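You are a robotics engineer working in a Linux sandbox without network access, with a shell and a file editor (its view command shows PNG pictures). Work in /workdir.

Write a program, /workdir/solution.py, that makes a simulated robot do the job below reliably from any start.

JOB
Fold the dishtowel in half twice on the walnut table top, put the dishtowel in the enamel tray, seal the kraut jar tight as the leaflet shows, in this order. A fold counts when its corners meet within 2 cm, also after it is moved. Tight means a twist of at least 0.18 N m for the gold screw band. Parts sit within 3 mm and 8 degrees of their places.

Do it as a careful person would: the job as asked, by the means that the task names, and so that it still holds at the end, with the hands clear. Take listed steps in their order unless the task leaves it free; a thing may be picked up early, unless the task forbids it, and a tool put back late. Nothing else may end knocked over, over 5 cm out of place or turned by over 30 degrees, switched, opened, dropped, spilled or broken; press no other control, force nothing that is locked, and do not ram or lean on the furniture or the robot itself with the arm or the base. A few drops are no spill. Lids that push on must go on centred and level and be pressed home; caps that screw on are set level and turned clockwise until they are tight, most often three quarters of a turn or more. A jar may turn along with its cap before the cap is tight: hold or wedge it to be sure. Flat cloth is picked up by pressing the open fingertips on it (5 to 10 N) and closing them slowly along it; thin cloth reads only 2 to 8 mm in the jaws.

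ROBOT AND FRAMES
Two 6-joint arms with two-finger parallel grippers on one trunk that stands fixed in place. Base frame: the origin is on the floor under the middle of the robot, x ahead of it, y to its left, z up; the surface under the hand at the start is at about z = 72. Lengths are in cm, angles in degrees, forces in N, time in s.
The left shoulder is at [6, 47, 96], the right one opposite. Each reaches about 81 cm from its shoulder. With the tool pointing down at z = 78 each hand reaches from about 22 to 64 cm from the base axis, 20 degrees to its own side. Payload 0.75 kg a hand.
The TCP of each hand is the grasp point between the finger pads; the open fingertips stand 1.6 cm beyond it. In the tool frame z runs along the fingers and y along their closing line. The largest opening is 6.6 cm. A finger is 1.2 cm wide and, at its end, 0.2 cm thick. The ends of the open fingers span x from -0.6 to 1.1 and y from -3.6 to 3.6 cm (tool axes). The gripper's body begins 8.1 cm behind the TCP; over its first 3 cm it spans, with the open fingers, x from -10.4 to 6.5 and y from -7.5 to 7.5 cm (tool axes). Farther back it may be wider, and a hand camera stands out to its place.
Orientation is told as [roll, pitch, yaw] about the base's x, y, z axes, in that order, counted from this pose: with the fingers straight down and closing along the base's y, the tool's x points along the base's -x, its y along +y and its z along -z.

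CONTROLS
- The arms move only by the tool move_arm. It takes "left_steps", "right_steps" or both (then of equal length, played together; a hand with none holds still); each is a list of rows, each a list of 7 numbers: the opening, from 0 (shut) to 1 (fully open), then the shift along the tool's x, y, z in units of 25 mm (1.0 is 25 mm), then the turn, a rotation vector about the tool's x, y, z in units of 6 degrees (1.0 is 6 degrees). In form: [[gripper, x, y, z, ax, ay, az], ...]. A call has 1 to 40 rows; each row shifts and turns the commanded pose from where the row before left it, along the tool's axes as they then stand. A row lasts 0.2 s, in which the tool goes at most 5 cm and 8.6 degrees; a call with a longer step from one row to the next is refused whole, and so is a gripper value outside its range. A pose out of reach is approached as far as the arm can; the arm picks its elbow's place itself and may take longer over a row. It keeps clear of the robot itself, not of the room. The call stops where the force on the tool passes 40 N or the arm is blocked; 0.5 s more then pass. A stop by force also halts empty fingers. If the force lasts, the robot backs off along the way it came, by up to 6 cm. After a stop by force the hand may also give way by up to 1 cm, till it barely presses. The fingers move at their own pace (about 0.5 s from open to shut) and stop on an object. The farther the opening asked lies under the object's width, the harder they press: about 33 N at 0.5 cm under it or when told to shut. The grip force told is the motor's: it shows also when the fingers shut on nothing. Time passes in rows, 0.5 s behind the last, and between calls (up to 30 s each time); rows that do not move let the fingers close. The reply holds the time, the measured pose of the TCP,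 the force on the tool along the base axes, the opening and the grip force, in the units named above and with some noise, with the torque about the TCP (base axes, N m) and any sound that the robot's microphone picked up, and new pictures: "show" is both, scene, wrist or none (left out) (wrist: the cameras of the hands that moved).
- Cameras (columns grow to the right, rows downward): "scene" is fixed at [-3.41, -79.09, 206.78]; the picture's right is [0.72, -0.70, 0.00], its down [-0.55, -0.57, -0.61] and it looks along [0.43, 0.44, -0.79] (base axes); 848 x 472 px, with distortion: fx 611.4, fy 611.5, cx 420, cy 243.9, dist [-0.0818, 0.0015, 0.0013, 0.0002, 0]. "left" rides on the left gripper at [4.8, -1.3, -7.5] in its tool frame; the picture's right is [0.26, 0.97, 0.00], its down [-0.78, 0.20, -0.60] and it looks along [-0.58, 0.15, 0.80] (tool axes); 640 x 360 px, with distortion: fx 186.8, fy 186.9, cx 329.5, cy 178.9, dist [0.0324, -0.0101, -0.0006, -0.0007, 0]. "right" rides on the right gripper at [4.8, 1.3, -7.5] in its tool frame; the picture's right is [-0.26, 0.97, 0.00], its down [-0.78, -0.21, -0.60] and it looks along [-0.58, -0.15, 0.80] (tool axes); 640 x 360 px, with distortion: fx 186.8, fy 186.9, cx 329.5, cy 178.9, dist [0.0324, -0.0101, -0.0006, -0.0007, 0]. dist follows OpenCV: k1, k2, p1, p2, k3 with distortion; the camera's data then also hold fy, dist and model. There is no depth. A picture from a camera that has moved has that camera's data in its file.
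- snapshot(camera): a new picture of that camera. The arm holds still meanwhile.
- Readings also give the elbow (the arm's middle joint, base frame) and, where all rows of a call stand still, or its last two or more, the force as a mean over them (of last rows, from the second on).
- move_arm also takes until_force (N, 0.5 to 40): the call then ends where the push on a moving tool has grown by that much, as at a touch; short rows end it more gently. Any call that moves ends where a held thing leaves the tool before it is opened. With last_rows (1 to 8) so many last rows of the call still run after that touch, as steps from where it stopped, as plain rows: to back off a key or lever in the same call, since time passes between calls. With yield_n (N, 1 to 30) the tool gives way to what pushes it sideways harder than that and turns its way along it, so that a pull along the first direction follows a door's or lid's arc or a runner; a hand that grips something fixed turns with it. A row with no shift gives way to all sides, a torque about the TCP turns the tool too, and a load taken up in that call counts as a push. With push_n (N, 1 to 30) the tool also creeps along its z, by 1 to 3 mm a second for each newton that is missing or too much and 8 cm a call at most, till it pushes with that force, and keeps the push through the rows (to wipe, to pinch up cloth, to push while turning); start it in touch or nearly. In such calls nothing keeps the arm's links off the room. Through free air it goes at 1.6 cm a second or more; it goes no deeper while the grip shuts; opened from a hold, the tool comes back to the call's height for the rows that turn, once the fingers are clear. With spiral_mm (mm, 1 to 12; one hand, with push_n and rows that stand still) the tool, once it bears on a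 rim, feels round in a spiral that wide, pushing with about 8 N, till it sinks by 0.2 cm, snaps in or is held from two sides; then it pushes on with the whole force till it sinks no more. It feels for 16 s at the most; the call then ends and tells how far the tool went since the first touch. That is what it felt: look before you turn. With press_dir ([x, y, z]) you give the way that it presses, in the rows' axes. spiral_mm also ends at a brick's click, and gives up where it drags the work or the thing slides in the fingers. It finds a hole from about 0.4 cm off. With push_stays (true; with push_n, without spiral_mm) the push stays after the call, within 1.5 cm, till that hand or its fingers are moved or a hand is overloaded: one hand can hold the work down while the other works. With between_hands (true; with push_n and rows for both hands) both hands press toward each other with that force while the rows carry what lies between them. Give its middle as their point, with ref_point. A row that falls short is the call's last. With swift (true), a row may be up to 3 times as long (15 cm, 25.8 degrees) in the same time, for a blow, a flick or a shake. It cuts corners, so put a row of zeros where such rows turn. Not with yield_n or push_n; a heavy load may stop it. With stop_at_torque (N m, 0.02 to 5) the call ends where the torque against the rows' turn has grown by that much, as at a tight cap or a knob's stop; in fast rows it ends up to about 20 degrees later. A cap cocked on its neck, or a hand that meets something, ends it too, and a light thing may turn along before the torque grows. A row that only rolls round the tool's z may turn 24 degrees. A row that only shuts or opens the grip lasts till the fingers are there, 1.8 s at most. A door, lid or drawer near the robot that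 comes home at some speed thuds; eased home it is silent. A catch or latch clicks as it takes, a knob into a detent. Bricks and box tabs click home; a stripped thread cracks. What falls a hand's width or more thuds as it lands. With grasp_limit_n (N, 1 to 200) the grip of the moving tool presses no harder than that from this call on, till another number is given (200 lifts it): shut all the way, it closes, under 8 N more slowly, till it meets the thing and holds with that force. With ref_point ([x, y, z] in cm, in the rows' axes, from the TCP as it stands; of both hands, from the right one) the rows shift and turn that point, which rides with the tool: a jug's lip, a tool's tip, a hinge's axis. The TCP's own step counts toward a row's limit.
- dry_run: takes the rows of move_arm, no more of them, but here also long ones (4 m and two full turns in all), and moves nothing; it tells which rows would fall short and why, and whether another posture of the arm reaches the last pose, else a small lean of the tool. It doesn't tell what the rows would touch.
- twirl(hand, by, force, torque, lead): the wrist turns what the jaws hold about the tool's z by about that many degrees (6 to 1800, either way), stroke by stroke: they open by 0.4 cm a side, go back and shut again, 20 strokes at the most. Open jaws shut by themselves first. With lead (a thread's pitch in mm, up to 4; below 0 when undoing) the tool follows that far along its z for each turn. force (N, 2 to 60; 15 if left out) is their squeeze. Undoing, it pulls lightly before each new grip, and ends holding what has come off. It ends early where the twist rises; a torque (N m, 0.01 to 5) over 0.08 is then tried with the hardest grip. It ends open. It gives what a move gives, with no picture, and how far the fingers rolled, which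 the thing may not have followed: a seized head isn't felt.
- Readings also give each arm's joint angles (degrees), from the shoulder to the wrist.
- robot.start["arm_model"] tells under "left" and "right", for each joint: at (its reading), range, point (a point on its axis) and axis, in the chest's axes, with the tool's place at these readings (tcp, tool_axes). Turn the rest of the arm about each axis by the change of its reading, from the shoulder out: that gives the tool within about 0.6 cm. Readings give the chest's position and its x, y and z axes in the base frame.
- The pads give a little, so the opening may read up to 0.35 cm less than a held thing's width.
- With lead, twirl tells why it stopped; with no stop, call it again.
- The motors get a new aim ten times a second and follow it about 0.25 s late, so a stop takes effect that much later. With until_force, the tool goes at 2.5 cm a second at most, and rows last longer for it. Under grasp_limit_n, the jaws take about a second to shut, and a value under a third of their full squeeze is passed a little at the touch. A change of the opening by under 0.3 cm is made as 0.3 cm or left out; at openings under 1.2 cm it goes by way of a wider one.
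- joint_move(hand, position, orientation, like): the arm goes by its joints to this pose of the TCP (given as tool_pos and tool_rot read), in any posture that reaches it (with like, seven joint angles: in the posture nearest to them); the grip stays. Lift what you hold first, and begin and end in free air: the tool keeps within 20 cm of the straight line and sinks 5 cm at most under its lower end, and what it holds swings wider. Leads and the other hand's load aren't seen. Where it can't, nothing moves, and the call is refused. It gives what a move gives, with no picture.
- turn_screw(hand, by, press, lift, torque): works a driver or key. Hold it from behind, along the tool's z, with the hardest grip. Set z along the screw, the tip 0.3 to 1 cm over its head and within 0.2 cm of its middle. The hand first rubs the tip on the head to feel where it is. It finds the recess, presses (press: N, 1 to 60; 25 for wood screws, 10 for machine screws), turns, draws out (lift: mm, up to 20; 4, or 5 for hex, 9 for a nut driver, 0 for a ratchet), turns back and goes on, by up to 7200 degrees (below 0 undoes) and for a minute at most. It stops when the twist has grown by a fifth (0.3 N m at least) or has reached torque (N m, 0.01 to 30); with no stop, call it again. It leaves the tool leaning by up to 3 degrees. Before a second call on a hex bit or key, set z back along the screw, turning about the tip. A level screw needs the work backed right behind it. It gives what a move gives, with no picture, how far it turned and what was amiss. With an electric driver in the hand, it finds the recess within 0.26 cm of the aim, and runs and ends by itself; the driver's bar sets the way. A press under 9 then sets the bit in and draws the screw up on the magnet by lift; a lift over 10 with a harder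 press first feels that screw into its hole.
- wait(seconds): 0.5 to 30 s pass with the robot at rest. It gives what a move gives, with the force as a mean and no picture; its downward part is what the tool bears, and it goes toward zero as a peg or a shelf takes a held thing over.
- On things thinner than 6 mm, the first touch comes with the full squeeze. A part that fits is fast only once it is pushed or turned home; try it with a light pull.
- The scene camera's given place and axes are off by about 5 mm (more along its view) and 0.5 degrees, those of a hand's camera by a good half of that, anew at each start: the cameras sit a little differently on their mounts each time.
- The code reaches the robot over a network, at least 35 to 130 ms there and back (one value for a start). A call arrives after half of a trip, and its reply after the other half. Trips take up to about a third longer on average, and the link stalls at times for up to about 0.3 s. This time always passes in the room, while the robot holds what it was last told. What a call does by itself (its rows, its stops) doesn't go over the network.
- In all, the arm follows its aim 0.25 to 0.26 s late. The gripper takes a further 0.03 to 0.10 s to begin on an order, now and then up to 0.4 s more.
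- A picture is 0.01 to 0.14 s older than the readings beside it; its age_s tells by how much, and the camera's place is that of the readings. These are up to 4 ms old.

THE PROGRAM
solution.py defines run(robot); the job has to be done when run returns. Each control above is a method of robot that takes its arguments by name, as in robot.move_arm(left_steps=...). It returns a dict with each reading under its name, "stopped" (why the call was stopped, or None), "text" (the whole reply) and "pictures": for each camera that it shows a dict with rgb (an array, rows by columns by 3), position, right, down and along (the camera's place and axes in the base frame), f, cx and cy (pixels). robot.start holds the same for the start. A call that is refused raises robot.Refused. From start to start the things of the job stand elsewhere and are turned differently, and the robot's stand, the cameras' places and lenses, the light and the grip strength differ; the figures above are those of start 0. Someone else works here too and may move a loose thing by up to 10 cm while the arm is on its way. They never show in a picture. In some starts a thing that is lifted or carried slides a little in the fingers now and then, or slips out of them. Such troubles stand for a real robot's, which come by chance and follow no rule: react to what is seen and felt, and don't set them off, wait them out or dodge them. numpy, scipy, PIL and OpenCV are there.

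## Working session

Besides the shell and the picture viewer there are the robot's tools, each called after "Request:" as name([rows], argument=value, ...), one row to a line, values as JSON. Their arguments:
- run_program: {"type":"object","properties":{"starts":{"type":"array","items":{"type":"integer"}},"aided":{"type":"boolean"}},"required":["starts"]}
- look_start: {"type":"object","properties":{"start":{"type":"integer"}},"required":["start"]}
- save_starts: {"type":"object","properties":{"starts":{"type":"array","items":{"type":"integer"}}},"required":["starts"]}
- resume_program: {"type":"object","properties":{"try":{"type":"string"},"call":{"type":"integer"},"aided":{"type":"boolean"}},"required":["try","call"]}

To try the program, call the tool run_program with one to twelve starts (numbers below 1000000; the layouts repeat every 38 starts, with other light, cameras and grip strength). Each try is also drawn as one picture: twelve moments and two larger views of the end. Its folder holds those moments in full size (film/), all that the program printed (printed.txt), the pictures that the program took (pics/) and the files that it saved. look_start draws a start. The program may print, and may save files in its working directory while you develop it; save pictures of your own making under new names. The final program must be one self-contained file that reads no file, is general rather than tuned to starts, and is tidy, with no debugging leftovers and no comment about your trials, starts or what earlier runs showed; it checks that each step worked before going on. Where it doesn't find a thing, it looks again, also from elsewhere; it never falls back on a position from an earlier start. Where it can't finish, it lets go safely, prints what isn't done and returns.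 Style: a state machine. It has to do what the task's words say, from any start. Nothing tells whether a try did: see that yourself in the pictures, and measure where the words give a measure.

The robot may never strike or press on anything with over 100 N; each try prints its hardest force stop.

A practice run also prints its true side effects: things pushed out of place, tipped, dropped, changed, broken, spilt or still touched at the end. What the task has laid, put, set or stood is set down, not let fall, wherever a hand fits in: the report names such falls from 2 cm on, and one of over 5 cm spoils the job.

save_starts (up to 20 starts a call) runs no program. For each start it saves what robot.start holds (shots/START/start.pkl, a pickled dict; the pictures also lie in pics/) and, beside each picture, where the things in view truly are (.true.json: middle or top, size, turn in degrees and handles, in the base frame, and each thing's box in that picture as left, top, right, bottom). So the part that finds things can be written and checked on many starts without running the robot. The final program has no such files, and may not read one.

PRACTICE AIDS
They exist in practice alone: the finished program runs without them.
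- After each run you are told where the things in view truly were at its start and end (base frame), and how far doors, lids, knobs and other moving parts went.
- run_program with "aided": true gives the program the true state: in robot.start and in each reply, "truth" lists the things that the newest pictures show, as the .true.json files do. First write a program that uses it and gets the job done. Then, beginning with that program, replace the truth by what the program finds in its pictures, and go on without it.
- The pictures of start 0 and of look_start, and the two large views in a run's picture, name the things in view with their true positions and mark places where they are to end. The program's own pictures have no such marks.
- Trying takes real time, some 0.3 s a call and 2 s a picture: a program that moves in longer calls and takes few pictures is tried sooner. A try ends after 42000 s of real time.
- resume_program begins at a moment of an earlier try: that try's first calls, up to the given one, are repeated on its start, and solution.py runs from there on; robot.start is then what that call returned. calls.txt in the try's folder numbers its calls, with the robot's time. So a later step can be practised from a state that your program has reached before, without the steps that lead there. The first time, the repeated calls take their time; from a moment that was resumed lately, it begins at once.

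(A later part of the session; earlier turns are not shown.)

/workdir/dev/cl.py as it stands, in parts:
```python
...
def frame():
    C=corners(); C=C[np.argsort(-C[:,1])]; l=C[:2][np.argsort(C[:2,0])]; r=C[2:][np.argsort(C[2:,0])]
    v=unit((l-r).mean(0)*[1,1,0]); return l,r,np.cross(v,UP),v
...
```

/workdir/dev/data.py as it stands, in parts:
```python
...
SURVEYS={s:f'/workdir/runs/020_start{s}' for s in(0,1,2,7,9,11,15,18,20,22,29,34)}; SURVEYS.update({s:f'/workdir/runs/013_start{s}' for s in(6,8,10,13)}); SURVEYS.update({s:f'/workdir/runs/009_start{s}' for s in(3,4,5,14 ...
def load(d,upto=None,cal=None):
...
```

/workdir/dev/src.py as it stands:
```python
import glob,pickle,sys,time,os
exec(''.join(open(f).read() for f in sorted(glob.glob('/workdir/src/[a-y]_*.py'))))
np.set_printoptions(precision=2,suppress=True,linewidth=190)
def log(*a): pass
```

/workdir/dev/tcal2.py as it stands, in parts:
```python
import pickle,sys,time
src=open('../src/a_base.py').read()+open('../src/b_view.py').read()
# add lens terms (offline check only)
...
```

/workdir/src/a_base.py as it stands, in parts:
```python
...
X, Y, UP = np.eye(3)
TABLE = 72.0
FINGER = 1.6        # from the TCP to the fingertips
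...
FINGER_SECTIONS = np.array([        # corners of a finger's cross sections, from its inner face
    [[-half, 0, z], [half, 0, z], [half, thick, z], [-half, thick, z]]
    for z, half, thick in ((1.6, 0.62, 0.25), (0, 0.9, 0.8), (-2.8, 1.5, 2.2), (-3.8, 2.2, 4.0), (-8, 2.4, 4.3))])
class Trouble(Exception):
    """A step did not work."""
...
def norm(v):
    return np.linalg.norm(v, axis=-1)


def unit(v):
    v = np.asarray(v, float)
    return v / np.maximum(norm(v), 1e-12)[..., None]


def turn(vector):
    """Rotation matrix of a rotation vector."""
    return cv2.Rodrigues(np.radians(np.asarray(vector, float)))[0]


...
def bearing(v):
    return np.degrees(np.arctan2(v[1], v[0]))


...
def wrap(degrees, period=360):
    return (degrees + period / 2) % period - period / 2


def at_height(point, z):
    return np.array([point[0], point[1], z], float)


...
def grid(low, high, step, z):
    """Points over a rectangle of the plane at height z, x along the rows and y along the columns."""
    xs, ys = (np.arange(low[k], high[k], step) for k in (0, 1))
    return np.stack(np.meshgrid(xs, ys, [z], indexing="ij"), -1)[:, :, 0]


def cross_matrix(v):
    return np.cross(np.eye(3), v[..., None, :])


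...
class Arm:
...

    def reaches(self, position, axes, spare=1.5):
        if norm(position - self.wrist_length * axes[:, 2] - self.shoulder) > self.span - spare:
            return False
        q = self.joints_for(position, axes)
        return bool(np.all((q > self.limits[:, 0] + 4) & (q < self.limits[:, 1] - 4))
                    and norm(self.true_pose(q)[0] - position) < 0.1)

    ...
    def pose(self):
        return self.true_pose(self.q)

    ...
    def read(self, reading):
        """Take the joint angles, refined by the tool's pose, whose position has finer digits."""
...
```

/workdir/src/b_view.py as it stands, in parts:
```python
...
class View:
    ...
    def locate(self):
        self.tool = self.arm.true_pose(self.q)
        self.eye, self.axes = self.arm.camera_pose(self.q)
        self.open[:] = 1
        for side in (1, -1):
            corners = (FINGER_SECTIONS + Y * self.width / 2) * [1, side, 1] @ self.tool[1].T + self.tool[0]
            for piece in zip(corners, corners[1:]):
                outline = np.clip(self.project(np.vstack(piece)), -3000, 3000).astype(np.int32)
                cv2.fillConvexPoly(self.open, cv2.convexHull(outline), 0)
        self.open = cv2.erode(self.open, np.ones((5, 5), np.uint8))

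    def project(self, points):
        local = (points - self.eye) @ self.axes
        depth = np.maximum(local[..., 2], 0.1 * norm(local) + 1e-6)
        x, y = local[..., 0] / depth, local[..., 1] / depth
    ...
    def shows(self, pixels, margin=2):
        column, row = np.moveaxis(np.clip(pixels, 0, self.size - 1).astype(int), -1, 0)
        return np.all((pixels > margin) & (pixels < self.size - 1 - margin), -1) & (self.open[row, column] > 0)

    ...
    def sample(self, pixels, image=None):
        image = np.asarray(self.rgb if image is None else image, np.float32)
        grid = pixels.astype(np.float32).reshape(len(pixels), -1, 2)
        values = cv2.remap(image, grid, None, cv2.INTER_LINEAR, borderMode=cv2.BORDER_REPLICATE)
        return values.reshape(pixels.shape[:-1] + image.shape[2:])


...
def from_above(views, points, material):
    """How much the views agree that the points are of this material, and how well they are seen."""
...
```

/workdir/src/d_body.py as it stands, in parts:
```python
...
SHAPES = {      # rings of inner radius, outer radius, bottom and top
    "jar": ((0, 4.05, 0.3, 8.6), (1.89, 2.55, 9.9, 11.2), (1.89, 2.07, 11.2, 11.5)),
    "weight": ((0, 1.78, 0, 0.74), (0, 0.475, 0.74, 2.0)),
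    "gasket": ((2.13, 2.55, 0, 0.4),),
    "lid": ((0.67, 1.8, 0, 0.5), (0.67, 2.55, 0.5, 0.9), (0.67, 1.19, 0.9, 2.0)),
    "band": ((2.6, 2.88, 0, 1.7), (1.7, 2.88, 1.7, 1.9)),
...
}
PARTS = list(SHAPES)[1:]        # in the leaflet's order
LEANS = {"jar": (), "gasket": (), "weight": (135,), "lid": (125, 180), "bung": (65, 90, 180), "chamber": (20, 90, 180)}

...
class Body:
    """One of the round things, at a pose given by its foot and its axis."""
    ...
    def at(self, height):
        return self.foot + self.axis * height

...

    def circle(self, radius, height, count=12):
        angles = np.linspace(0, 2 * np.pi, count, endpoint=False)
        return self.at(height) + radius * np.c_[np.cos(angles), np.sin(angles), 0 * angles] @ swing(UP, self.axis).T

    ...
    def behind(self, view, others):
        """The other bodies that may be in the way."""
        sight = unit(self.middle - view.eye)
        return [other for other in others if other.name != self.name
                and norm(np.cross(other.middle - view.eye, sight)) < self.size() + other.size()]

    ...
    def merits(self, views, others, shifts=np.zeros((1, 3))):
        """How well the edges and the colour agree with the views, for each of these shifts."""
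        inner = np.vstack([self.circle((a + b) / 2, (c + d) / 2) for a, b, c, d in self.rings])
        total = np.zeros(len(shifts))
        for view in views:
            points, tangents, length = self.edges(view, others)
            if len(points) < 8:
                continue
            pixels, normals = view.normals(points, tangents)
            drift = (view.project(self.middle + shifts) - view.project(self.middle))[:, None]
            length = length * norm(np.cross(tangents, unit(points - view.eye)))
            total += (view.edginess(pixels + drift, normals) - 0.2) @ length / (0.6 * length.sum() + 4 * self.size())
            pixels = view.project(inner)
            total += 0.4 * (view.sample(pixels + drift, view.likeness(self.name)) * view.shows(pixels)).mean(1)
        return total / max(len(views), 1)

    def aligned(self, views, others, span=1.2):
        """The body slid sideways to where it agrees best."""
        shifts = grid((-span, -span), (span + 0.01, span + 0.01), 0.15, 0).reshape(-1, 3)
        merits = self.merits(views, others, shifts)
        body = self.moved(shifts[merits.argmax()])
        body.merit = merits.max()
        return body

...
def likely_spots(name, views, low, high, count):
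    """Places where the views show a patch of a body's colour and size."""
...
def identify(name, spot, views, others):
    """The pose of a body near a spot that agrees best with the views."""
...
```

View /workdir/v/a.png

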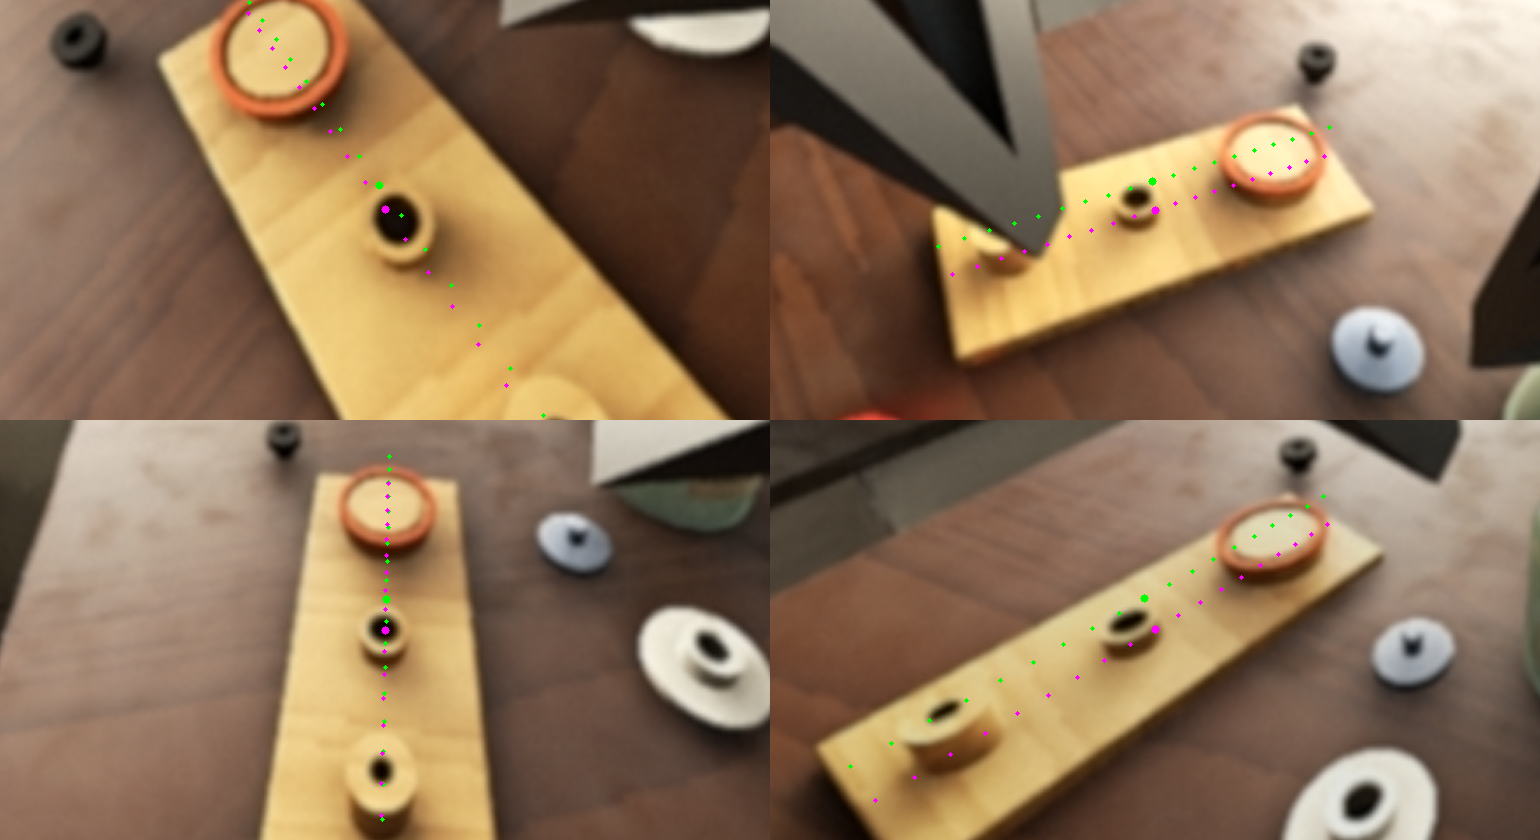

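```bash
cd /workdir && python3 - <<'E'
import re
p='src/d_body.py'; s=open(p).read()
s=s.replace('''    "jar": ((0, 4.05, 0.3, 8.6), (1.89, 2.55, 9.9, 11.2), (1.89, 2.07, 11.2, 11.5)),
''','''    "jar": ((0, 4.05, 0.3, 8.6), (1.89, 2.55, 9.9, 11.2), (1.89, 2.07, 11.2, 11.5)),
    "neck": ((1.89, 2.55, 0, 1.3), (1.89, 2.07, 1.3, 1.6)),
''')
s=s.replace("PARTS = list(SHAPES)[1:] ","PARTS = list(SHAPES)[2:] ")
s=s.replace('''    def circle(self, radius''','''    def carried(self, pose):
        """The body, given in a tool's frame, with the tool at this pose."""
        return Body(self.name, pose[0] + pose[1] @ self.foot, pose[1] @ self.axis)

    def seen_from(self, pose):
        return Body(self.name, (self.foot - pose[0]) @ pose[1], self.axis @ pose[1])

    def distance(self, points):
        height = (points - self.foot) @ self.axis
        radius = norm(points - self.at(height[..., None]))
        _, outer, bottom, top = self.rings.T
        beside, beyond = radius[..., None] - outer, np.abs(height[..., None] - (top + bottom) / 2) - (top - bottom) / 2
        return box_distance(np.stack([beside, beyond], -1)).min(-1)

    def hull(self):
        return np.vstack([self.circle(outer, z, int(8 + 4 * outer))
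                          for _, outer, bottom, top in self.rings for z in np.linspace(bottom, top, int(top - bottom) + 2)])

    def circle(self, radius''')
s=s.replace('''        return [other for other in others if other.name != self.name
''','''        return [other for other in others if MATERIALS[other.name] != MATERIALS[self.name]
''')
s=s.replace("view.likeness(self.name))","view.likeness(MATERIALS[self.name]))")
s=s.replace('''LEANS = {''','''MATERIALS = {name: name for name in SHAPES} | {"neck": "jar"}
LEANS = {''')
s=s.replace('''    def aligned(self, views, others, span=1.2):
        """The body slid sideways to where it agrees best."""
        shifts = grid((-span, -span), (span + 0.01, span + 0.01), 0.15, 0).reshape(-1, 3)
''','''    def aligned(self, views, others, span=1.2, frame=np.eye(3)):
        """The body slid along the frame's first two axes to where it agrees best."""
        shifts = grid((-span, -span), (1.01 * span, 1.01 * span), span / 8, 0).reshape(-1, 3) @ frame.T
''')
open(p,'w').write(s)
p='src/a_base.py'; s=open(p).read()
s=s.replace('''def cross_matrix(v):''','''def box_distance(beyond):
    """Signed distance from a box, given how far points lie beyond its faces."""
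    return norm(np.maximum(beyond, 0)) + np.minimum(beyond.max(-1), 0)


def raised(pose, height):
    return pose[0] + UP * height, pose[1]


def cross_matrix(v):''')
s=s.replace('''    def reaches(self, position, axes, spare=1.5):
        if norm(position - self.wrist_length * axes[:, 2] - self.shoulder) > self.span - spare:
            return False
''','''    def stretch(self, position, axes):
        """How much the arm lacks of being straight."""
        return self.span - norm(position - self.wrist_length * axes[:, 2] - self.shoulder)

    def reaches(self, position, axes, spare=2.5):
        if self.stretch(position, axes) < spare:
            return False
''')
open(p,'w').write(s)
p='src/b_view.py'; s=open(p).read()
s=s.replace('''        self.open[:] = 1
        for side in (1, -1):
            corners = (FINGER_SECTIONS + Y * self.width / 2) * [1, side, 1] @ self.tool[1].T + self.tool[0]
            for piece in zip(corners, corners[1:]):
                outline = np.clip(self.project(np.vstack(piece)), -3000, 3000).astype(np.int32)
                cv2.fillConvexPoly(self.open, cv2.convexHull(outline), 0)
        self.open = cv2.erode(self.open, np.ones((5, 5), np.uint8))
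''','''        self.open[:] = 1
        for side in (1, -1):
            self.mask_finger(self.tool, self.width, side)

    def mask_finger(self, tool, width, side):
        corners = (FINGER_SECTIONS + Y * width / 2) * [1, side, 1] @ tool[1].T + tool[0]
        for piece in zip(corners, corners[1:]):
            outline = cv2.convexHull(np.clip(self.project(np.vstack(piece)), -3000, 3000).astype(np.int32))
            cv2.fillConvexPoly(self.open, outline, 0)
            cv2.polylines(self.open, [outline], True, 0, 4)
''')
open(p,'w').write(s)
E
cat > src/e_scene.py <<'E'


# ---------------------------------------------------------------- the scene

HAND_BOXES = (      # rail, camera stand, camera and wrist, by opposite corners in the tool's frame
    ((-3, -8, -11.5), (3, 8, -7.7)), ((-10.9, -2.6, -13), (-3, 2.6, -8)),
    ((3, -3.2, -10.5), (6.7, 3.2, -6.4)), ((-3.5, -3.5, -23), (3.5, 3.5, -17)))
PARTS_AREA = (18, 0), (82, 66)
SURE = 0.45     # merit from which a body counts as seen


@functools.cache
def hand_points(opening):
    """Points on the hand in the tool's frame, and the gap that each has to keep."""
    body = []
    for low, high in HAND_BOXES:
        ticks = [np.linspace(a, b, int((b - a) / 2) + 2) for a, b in zip(low, high)]
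        points = np.stack(np.meshgrid(*ticks), -1).reshape(-1, 3)
        body.append(points[np.any((points == low) | (points == high), 1)])
    finger = np.vstack([np.linspace(a, b, 4, endpoint=False) for a, b in zip(FINGER_SECTIONS, FINGER_SECTIONS[1:])])
    finger = np.concatenate([finger, (finger + np.roll(finger, 1, 1)) / 2]).reshape(-1, 3) + Y * opening / 2
    points = np.vstack([finger, finger * [1, -1, 1]] + body)
    return points, np.interp(points[:, 2], [-6, FINGER], [0.8, 0.15])


class Box:
    def __init__(self, middle, size, axes=np.eye(3)):
        self.middle, self.half, self.axes = np.array(middle, float), np.array(size) / 2, axes

    def size(self):
        return norm(self.half)

    def distance(self, points):
        return box_distance(np.abs((points - self.middle) @ self.axes) - self.half)


def find_rectangle(views, material, size, z, area):
    """Middle, axes and contrast of the patch of a material that is most like a rectangle of this size."""
    points = grid(*area, 0.5, z)
    likeness = from_above(views, points, material)[0]
    span = np.ceil(np.hypot(*size) / 2) + 3
    offsets, found = grid((-span, -span), (span + 0.1, span + 0.1), 0.5, 0), []
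    for heading in range(-90, 90, 2):
        beyond = (np.abs(offsets @ turn(UP * heading))[..., :2] - np.divide(size, 2)).max(-1)
        weights = np.clip(-2 * beyond, -1, 1) * np.exp(-np.abs(beyond) / 3) * (beyond < 3)
        weights /= np.where(weights > 0, weights.clip(0).sum(), (-weights).clip(0).sum())
        contrast = cv2.filter2D(likeness, -1, weights, borderType=cv2.BORDER_CONSTANT)
        found.append((points.reshape(-1, 3)[contrast.argmax()], turn(UP * heading), contrast.max()))
    return max(found, key=lambda rectangle: rectangle[2])


def find_leaflet(features):
    """Boxes round the leaning leaflet and its foot, from the features that lie in its plane."""
    points = features[np.all((features > (52, -50, TABLE + 2)) & (features < (98, 50, TABLE + 27)), 1)]
    if len(points) < 12:
        raise Trouble("the leaflet is not to be seen")
    a, b, c = points[np.random.default_rng(0).integers(len(points), size=(3, 400))]
    normals = unit(np.cross(b - a, c - a))
    near = np.abs(normals @ points.T - np.sum(normals * a, 1)[:, None]) < 0.5
    points = points[near[np.argmax(near.sum(1) * (np.abs(normals[:, 0]) > 0.7))]]
    normal = np.linalg.svd(points - points.mean(0))[2][2]
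    axes = turn(UP * bearing(normal * np.sign(normal[0])))
    sheet = axes @ turn(Y * 30)
    edges = np.percentile(points @ sheet[:, 1], (1, 99))
    middle = sheet @ [np.median(points @ sheet[:, 0]), edges.mean(), 0]
    middle += sheet[:, 2] * (TABLE + 13.5 - middle[2]) / sheet[2, 2]
    width = 44 + abs(edges[1] - edges[0] - 40)
    return {"leaflet": Box(middle, (1.5, width, 32), sheet),
            "leaflet foot": Box(at_height(middle + 2 * axes[:, 0], TABLE), (21, width, 2), axes)}


class Scene:
    """Where the things are."""

    def __init__(self):
        self.bodies = {}
        self.boxes = {"trunk": Box((0, 0, 41), (35, 200, 83))}

    def others(self):
        return list(self.bodies.values())

    def gaps(self, points, without=()):
        """How far each point is from the nearest thing, the table included."""
        middle = points.mean(0)
        span = norm(points - middle).max() + 4
        gaps = points[:, 2] - TABLE if "table" not in without else np.full(len(points), 99.0)
        for name, thing in (self.bodies | self.boxes).items():
            if name not in without and norm(thing.middle - middle) < span + thing.size():
                gaps = np.minimum(gaps, thing.distance(points))
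        return gaps

    def room(self, pose, opening, without=(), load=None):
        """The room that a hand and its load have to spare at a pose."""
        points, needs = hand_points(round(opening, 1))
        room = np.min(self.gaps(points @ pose[1].T + pose[0], without) - needs)
        return min(room, self.gaps(load.carried(pose).hull(), without).min()) if load else room

    def search(self, name, views, area):
        """Look for a body in an area of the table and note it if it is there. Returns whether it is."""
        others = [body for body in self.others() if body.name != name]
        fits = [identify(name, spot, views, others) for spot in likely_spots(name, views, *area, 3)]
        for fit in fits:
            fit.merit -= 0.3 * any(body.distance(fit.middle) < 0 and body.merit > fit.merit for body in others)
        best = max(fits, key=lambda fit: fit.merit, default=None)
        if best and best.merit > SURE - 0.2 * (name == "jar"):
            self.bodies[name] = best
            return True
        return False

    def add_board(self, views):
        middle, axes, contrast = find_rectangle(views, "board", (19, 8), TABLE + 1, PARTS_AREA)
        if contrast < 0.15:
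            raise Trouble("the parts board is not to be seen")
        gasket = self.bodies.get("gasket")
        along = axes[:, 0] * (np.sign((gasket.foot - middle) @ axes[:, 0]) if gasket else 1)
        for name, shift, size in (("board", 0, (19.4, 8.4, 2)), ("peg", 6, (4.2, 4.2, 5.2)),
                                  ("bung holder", -0.7, (2.2, 2.2, 4)), ("chamber holder", -6.3, (2.8, 2.8, 6))):
            self.boxes[name] = Box(at_height(middle + shift * along, TABLE), size, axes)

    def add_tray(self, views):
        middle, axes, contrast = find_rectangle(views, "lid", (27, 22), TABLE + 2.5, ((20, -72), (84, -8)))
        if contrast < 0.15:
            raise Trouble("the tray is not to be seen")
        self.boxes["tray"] = Box(at_height(middle, TABLE), (27, 22, 5), axes)
E
cat > dev/t.py <<'E'
exec(open('/workdir/dev/data.py').read())
for s in sorted(SURVEYS)[int(sys.argv[1])::2]:
    arms,views,T=load(SURVEYS[s],18); views=views[2:30]; t=time.time(); o=f'{s:2d}'
    for n,m,size,z,area in(('board','board',(19,8),73,PARTS_AREA),('tray','lid',(27,22),74.5,((20,-72),(84,-8))),('towel','towel',(30,40),72.2,((15,-40),(75,35)))):
        c,A,k=find_rectangle(views,m,size,z,area)
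        if n in T: o+=f" | {n} {(c-T[n].get('centre',T[n].get('top')))[:2].round(1)} {wrap(bearing(A[:,0])-T[n].get('yaw',90)-90,180):.0f} {k:.2f}"
        else: o+=f" | {n} ? {c} {k:.2f}"
    b=find_leaflet(np.load(f'dev/cal/{s}.npy'))['leaflet foot']
    print(o, '| %.1f'%(time.time()-t), b.half[1], 'leaflet' in T and (b.middle-T['leaflet']['centre'])[:2].round(1))
E
export OMP_NUM_THREADS=1; python3 dev/t.py 0 > /tmp/a & python3 dev/t.py 1; wait; cat /tmp/a
```

```text
 1 | board [-0.8 -0.2] -1 0.38 | tray [-0.1  0.2] 1 0.19 | towel [0.1 0.1] 0 0.92 | 3.1 22.468790176075785 [-0.6  0.3]
 3 | board [-0.2 -0.2] -2 0.49 | tray [-0.2  0.5] 0 0.20 | towel [-0.4  0.1] 0 0.90 | 0.9 22.528893757464026 [0.  0.6]
 5 | board [-0.5  0. ] 0 0.44 | tray [-0.5  0. ] 1 0.15 | towel [-0.2 -0.3] 0 0.93 | 0.9 22.44197664989083 [-0.8 -0.3]
 7 | board [0.  0.1] 0 0.45 | tray [0.3 0.2] 1 0.20 | towel [0.1 0.3] -2 0.91 | 0.9 22.39608989154608 [-0.2  0.2]
 9 | board [-0.3  0. ] -1 0.49 | tray [-0.3  0.3] 0 0.21 | towel [0.1 0.1] 0 0.91 | 0.9 22.25690153483666 [ 0.1 -0. ]
11 | board [-0.8  0. ] 0 0.46 | tray [0.6 0.5] 0 0.18 | towel [0.1 0.1] 0 0.93 | 0.9 22.847365388629036 [0.1 1. ]
14 | board [-0.5  0. ] 0 0.48 | tray [0.  0.2] 1 0.22 | towel [-0.4  0. ] 0 0.90 | 0.9 22.473123489786456 [-0.   0.4]
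18 | board [0.2 0. ] 0 0.52 | tray [0.3 0.1] 1 0.15 | towel [ 0.  -0.2] -2 0.91 | 1.0 22.739435643553428 [-0.2  0. ]
22 | board [ 0.2 -0.6] 1 0.37 | tray [-0.2 -0.1] -1 0.24 | towel [ 0.1 -0.4] -2 0.91 | 0.9 22.531989875748614 [ 0.3 -0.8]
34 | board [-0.5  0.5] 0 0.37 | tray [0.6 0.4] -1 0.15 | towel [0.1 0.1] 0 0.91 | 0.9 22.712490624808616 [0.2 1.1]
 0 | board [-0.5  0.2] 0 0.52 | tray [0.1 0.2] 0 0.16 | towel [0.1 0.1] 0 0.91 | 3.1 22.00104530600445 [-0.2 -0. ]
 2 | board [-0.2 -0.5] 0 0.47 | tray [-0.6 -0.1] -1 0.24 | towel [-0.4 -0.6] -4 0.90 | 0.9 23.189134366061836 [-0.5 -1.3]
 4 | board [0.  0.2] -1 0.50 | tray [0.3 0.2] -1 0.22 | towel [0.1 0.1] 0 0.93 | 0.9 22.818141433960164 [-0.1  0.5]
 6 | board [ 0.  -0.5] -3 0.48 | tray [0.1 0. ] -1 0.27 | towel [ 0.1 -0.1] 0 0.91 | 0.9 22.6166745275995 [ 0.1 -0.2]
 8 | board [0.  0.4] -1 0.55 | tray [-2.   0.2] -1 0.21 | towel [0.7 0.5] 0 0.91 | 0.9 22.64926742004548 [-0.   0.7]
10 | board [-0.4 -0.2] -1 0.49 | tray [0.1 0. ] 0 0.21 | towel [0.1 0.1] 0 0.90 | 0.9 23.1142965869902 [-0.3  0.3]
13 | board [ 13.8 -23.8] 69 0.18 | tray [0.6 0.2] 1 0.22 | towel [0.5 0.1] 0 0.88 | 0.9 22.49985455277515 [0.2 0.3]
15 | board [-0.4  0.4] -1 0.39 | tray [0.8 0.6] 0 0.21 | towel [0.1 0.6] 0 0.89 | 1.0 23.104883356990946 [0.3 0.6]
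20 | board [-1.6  0.7] 1 0.52 | tray [0.6 0.9] 0 0.22 | towel [-0.4  0.6] 0 0.93 | 0.9 22.49801246618184 [-0.9  1.5]
29 | board [ 0.9 -0.7] 1 0.52 | tray [ 0.  -0.7] -2 0.21 | towel [ 0.6 -0.4] -2 0.91 | 1.0 22.702402173094402 [ 0.5 -0.7]
```

```bash
cd /workdir && cat > dev/t.py <<'E'
exec(open('/workdir/dev/data.py').read())
ims=[]
for s in sorted(SURVEYS):
    arms,views,T=load(SURVEYS[s],18); views=views[2:30]; o=f'{s:2d}'
    for a in arms:
        vs=[v for v in views if v.arm is a]; f=[np.median(v.rgb[v.open==0][:,1]) for v in vs]
        c=at_height(T['towel']['centre'],72.2); G=c+grid((-8,-8),(8,8),1,0).reshape(-1,3); tw=[np.median(v.sample(v.project(G))[v.shows(v.project(G))],0) for v in vs if v.shows(v.project(G)).sum()>50]
        o+=f' | finger {np.percentile(f,(0,50,100))} towel {np.median(tw,0)} {np.ptp(np.array(tw)[:,1])}'
    print(o)
    if s==13:
        vs=[v for v in views if v.arm is arms[0]]
        for v in(vs[6],vs[11]): ims+=[v.rgb[::-1,::-1,::-1],(np.stack([v.likeness(m) for m in('wood','board','gasket')],-1)*255).astype(np.uint8)[::-1,::-1]]
sheet(ims,2)
E
python3 dev/t.py
```

```text
 0 | finger [ 30.   70.5 129. ] towel [ 90.91 148.73 157.45] 51.49951171875 | finger [23.  32.5 70. ] towel [ 65.12 114.35 120.22] 32.99609375
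 1 | finger [ 25.  62. 103.] towel [ 79.03 127.14 129.54] 39.185546875 | finger [26. 43. 78.] towel [ 53.68 102.23 106.17] 42.6826171875
 2 | finger [48. 58. 86.] towel [106.87 169.67 173.31] 64.0693359375 | finger [23.  47.5 69. ] towel [ 62.41 118.56 123.72] 31.4150390625
 3 | finger [17. 25. 53.] towel [ 68.97 112.95 109.64] 41.9990234375 | finger [23. 52. 72.] towel [ 67.71 116.48 109.02] 33.51318359375
 4 | finger [ 38.   56.5 110. ] towel [ 70.7  110.36 103.72] 31.12939453125 | finger [28. 49. 80.] towel [51.72 97.44 96.98] 42.14794921875
 5 | finger [ 45.   70.5 107. ] towel [ 99.58 155.33 145.4 ] 68.60546875 | finger [28.  59.5 73. ] towel [ 78.17 133.56 124.33] 33.3251953125
 6 | finger [ 32.  64. 106.] towel [ 97.41 154.72 152.72] 68.4306640625 | finger [17.  53.5 79. ] towel [ 67.94 122.92 121.79] 40.29296875
 7 | finger [28.  50.5 97. ] towel [ 60.99 109.78 100.6 ] 51.3447265625 | finger [24.  46.5 89. ] towel [ 70.16 124.17 116.94] 48.083984375
 8 | finger [17. 28. 78.] towel [ 84.65 130.62 135.7 ] 38.5595703125 | finger [28. 40. 65.] towel [42.13 87.96 91.87] 19.25390625
 9 | finger [40. 54. 86.] towel [ 89.93 142.88 137.25] 55.5712890625 | finger [31. 64. 80.] towel [ 81.19 137.64 135.  ] 40.2861328125
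10 | finger [25. 53. 94.] towel [106.42 160.14 158.55] 67.20654296875 | finger [24. 51. 82.] towel [ 64.66 118.25 117.72] 31.92236328125
11 | finger [25.  38.5 80. ] towel [ 86.54 130.1  122.14] 60.845703125 | finger [22.  38.5 64. ] towel [54.99 94.89 87.05] 22.8798828125
13 | finger [ 52.  72. 121.] towel [136.24 199.2  192.24] 86.0556640625 | finger [31. 60. 80.] towel [ 58.14 105.04 100.71] 25.90966796875
14 | finger [40.  44.5 71. ] towel [100.02 157.95 155.24] 86.22265625 | finger [23.  46.5 71. ] towel [ 75.28 129.06 124.36] 44.91796875
15 | finger [32.  55.5 88. ] towel [ 99.14 159.17 162.65] 54.736328125 | finger [27.  56.5 89. ] towel [ 65.23 126.97 130.87] 30.45166015625
18 | finger [25.  44.5 70. ] towel [59.01 96.66 97.06] 32.146484375 | finger [22. 39. 59.] towel [53.14 81.18 80.53] 26.60107421875
20 | finger [34. 53. 91.] towel [ 79.93 140.95 150.96] 50.4091796875 | finger [12. 38. 64.] towel [ 59.86 107.16 116.14] 42.2099609375
22 | finger [19. 32. 78.] towel [ 80.48 129.79 126.15] 35.86328125 | finger [27. 49. 68.] towel [ 64.32 111.   107.82] 23.21533203125
29 | finger [23. 46. 78.] towel [62.36 97.17 93.5 ] 56.76416015625 | finger [18. 27. 52.] towel [52.99 90.88 97.72] 21.27978515625
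34 | finger [ 26.  78. 125.] towel [104.65 158.25 151.09] 65.3955078125 | finger [35. 49. 64.] towel [ 60.99 116.71 111.  ] 36.20849609375
```

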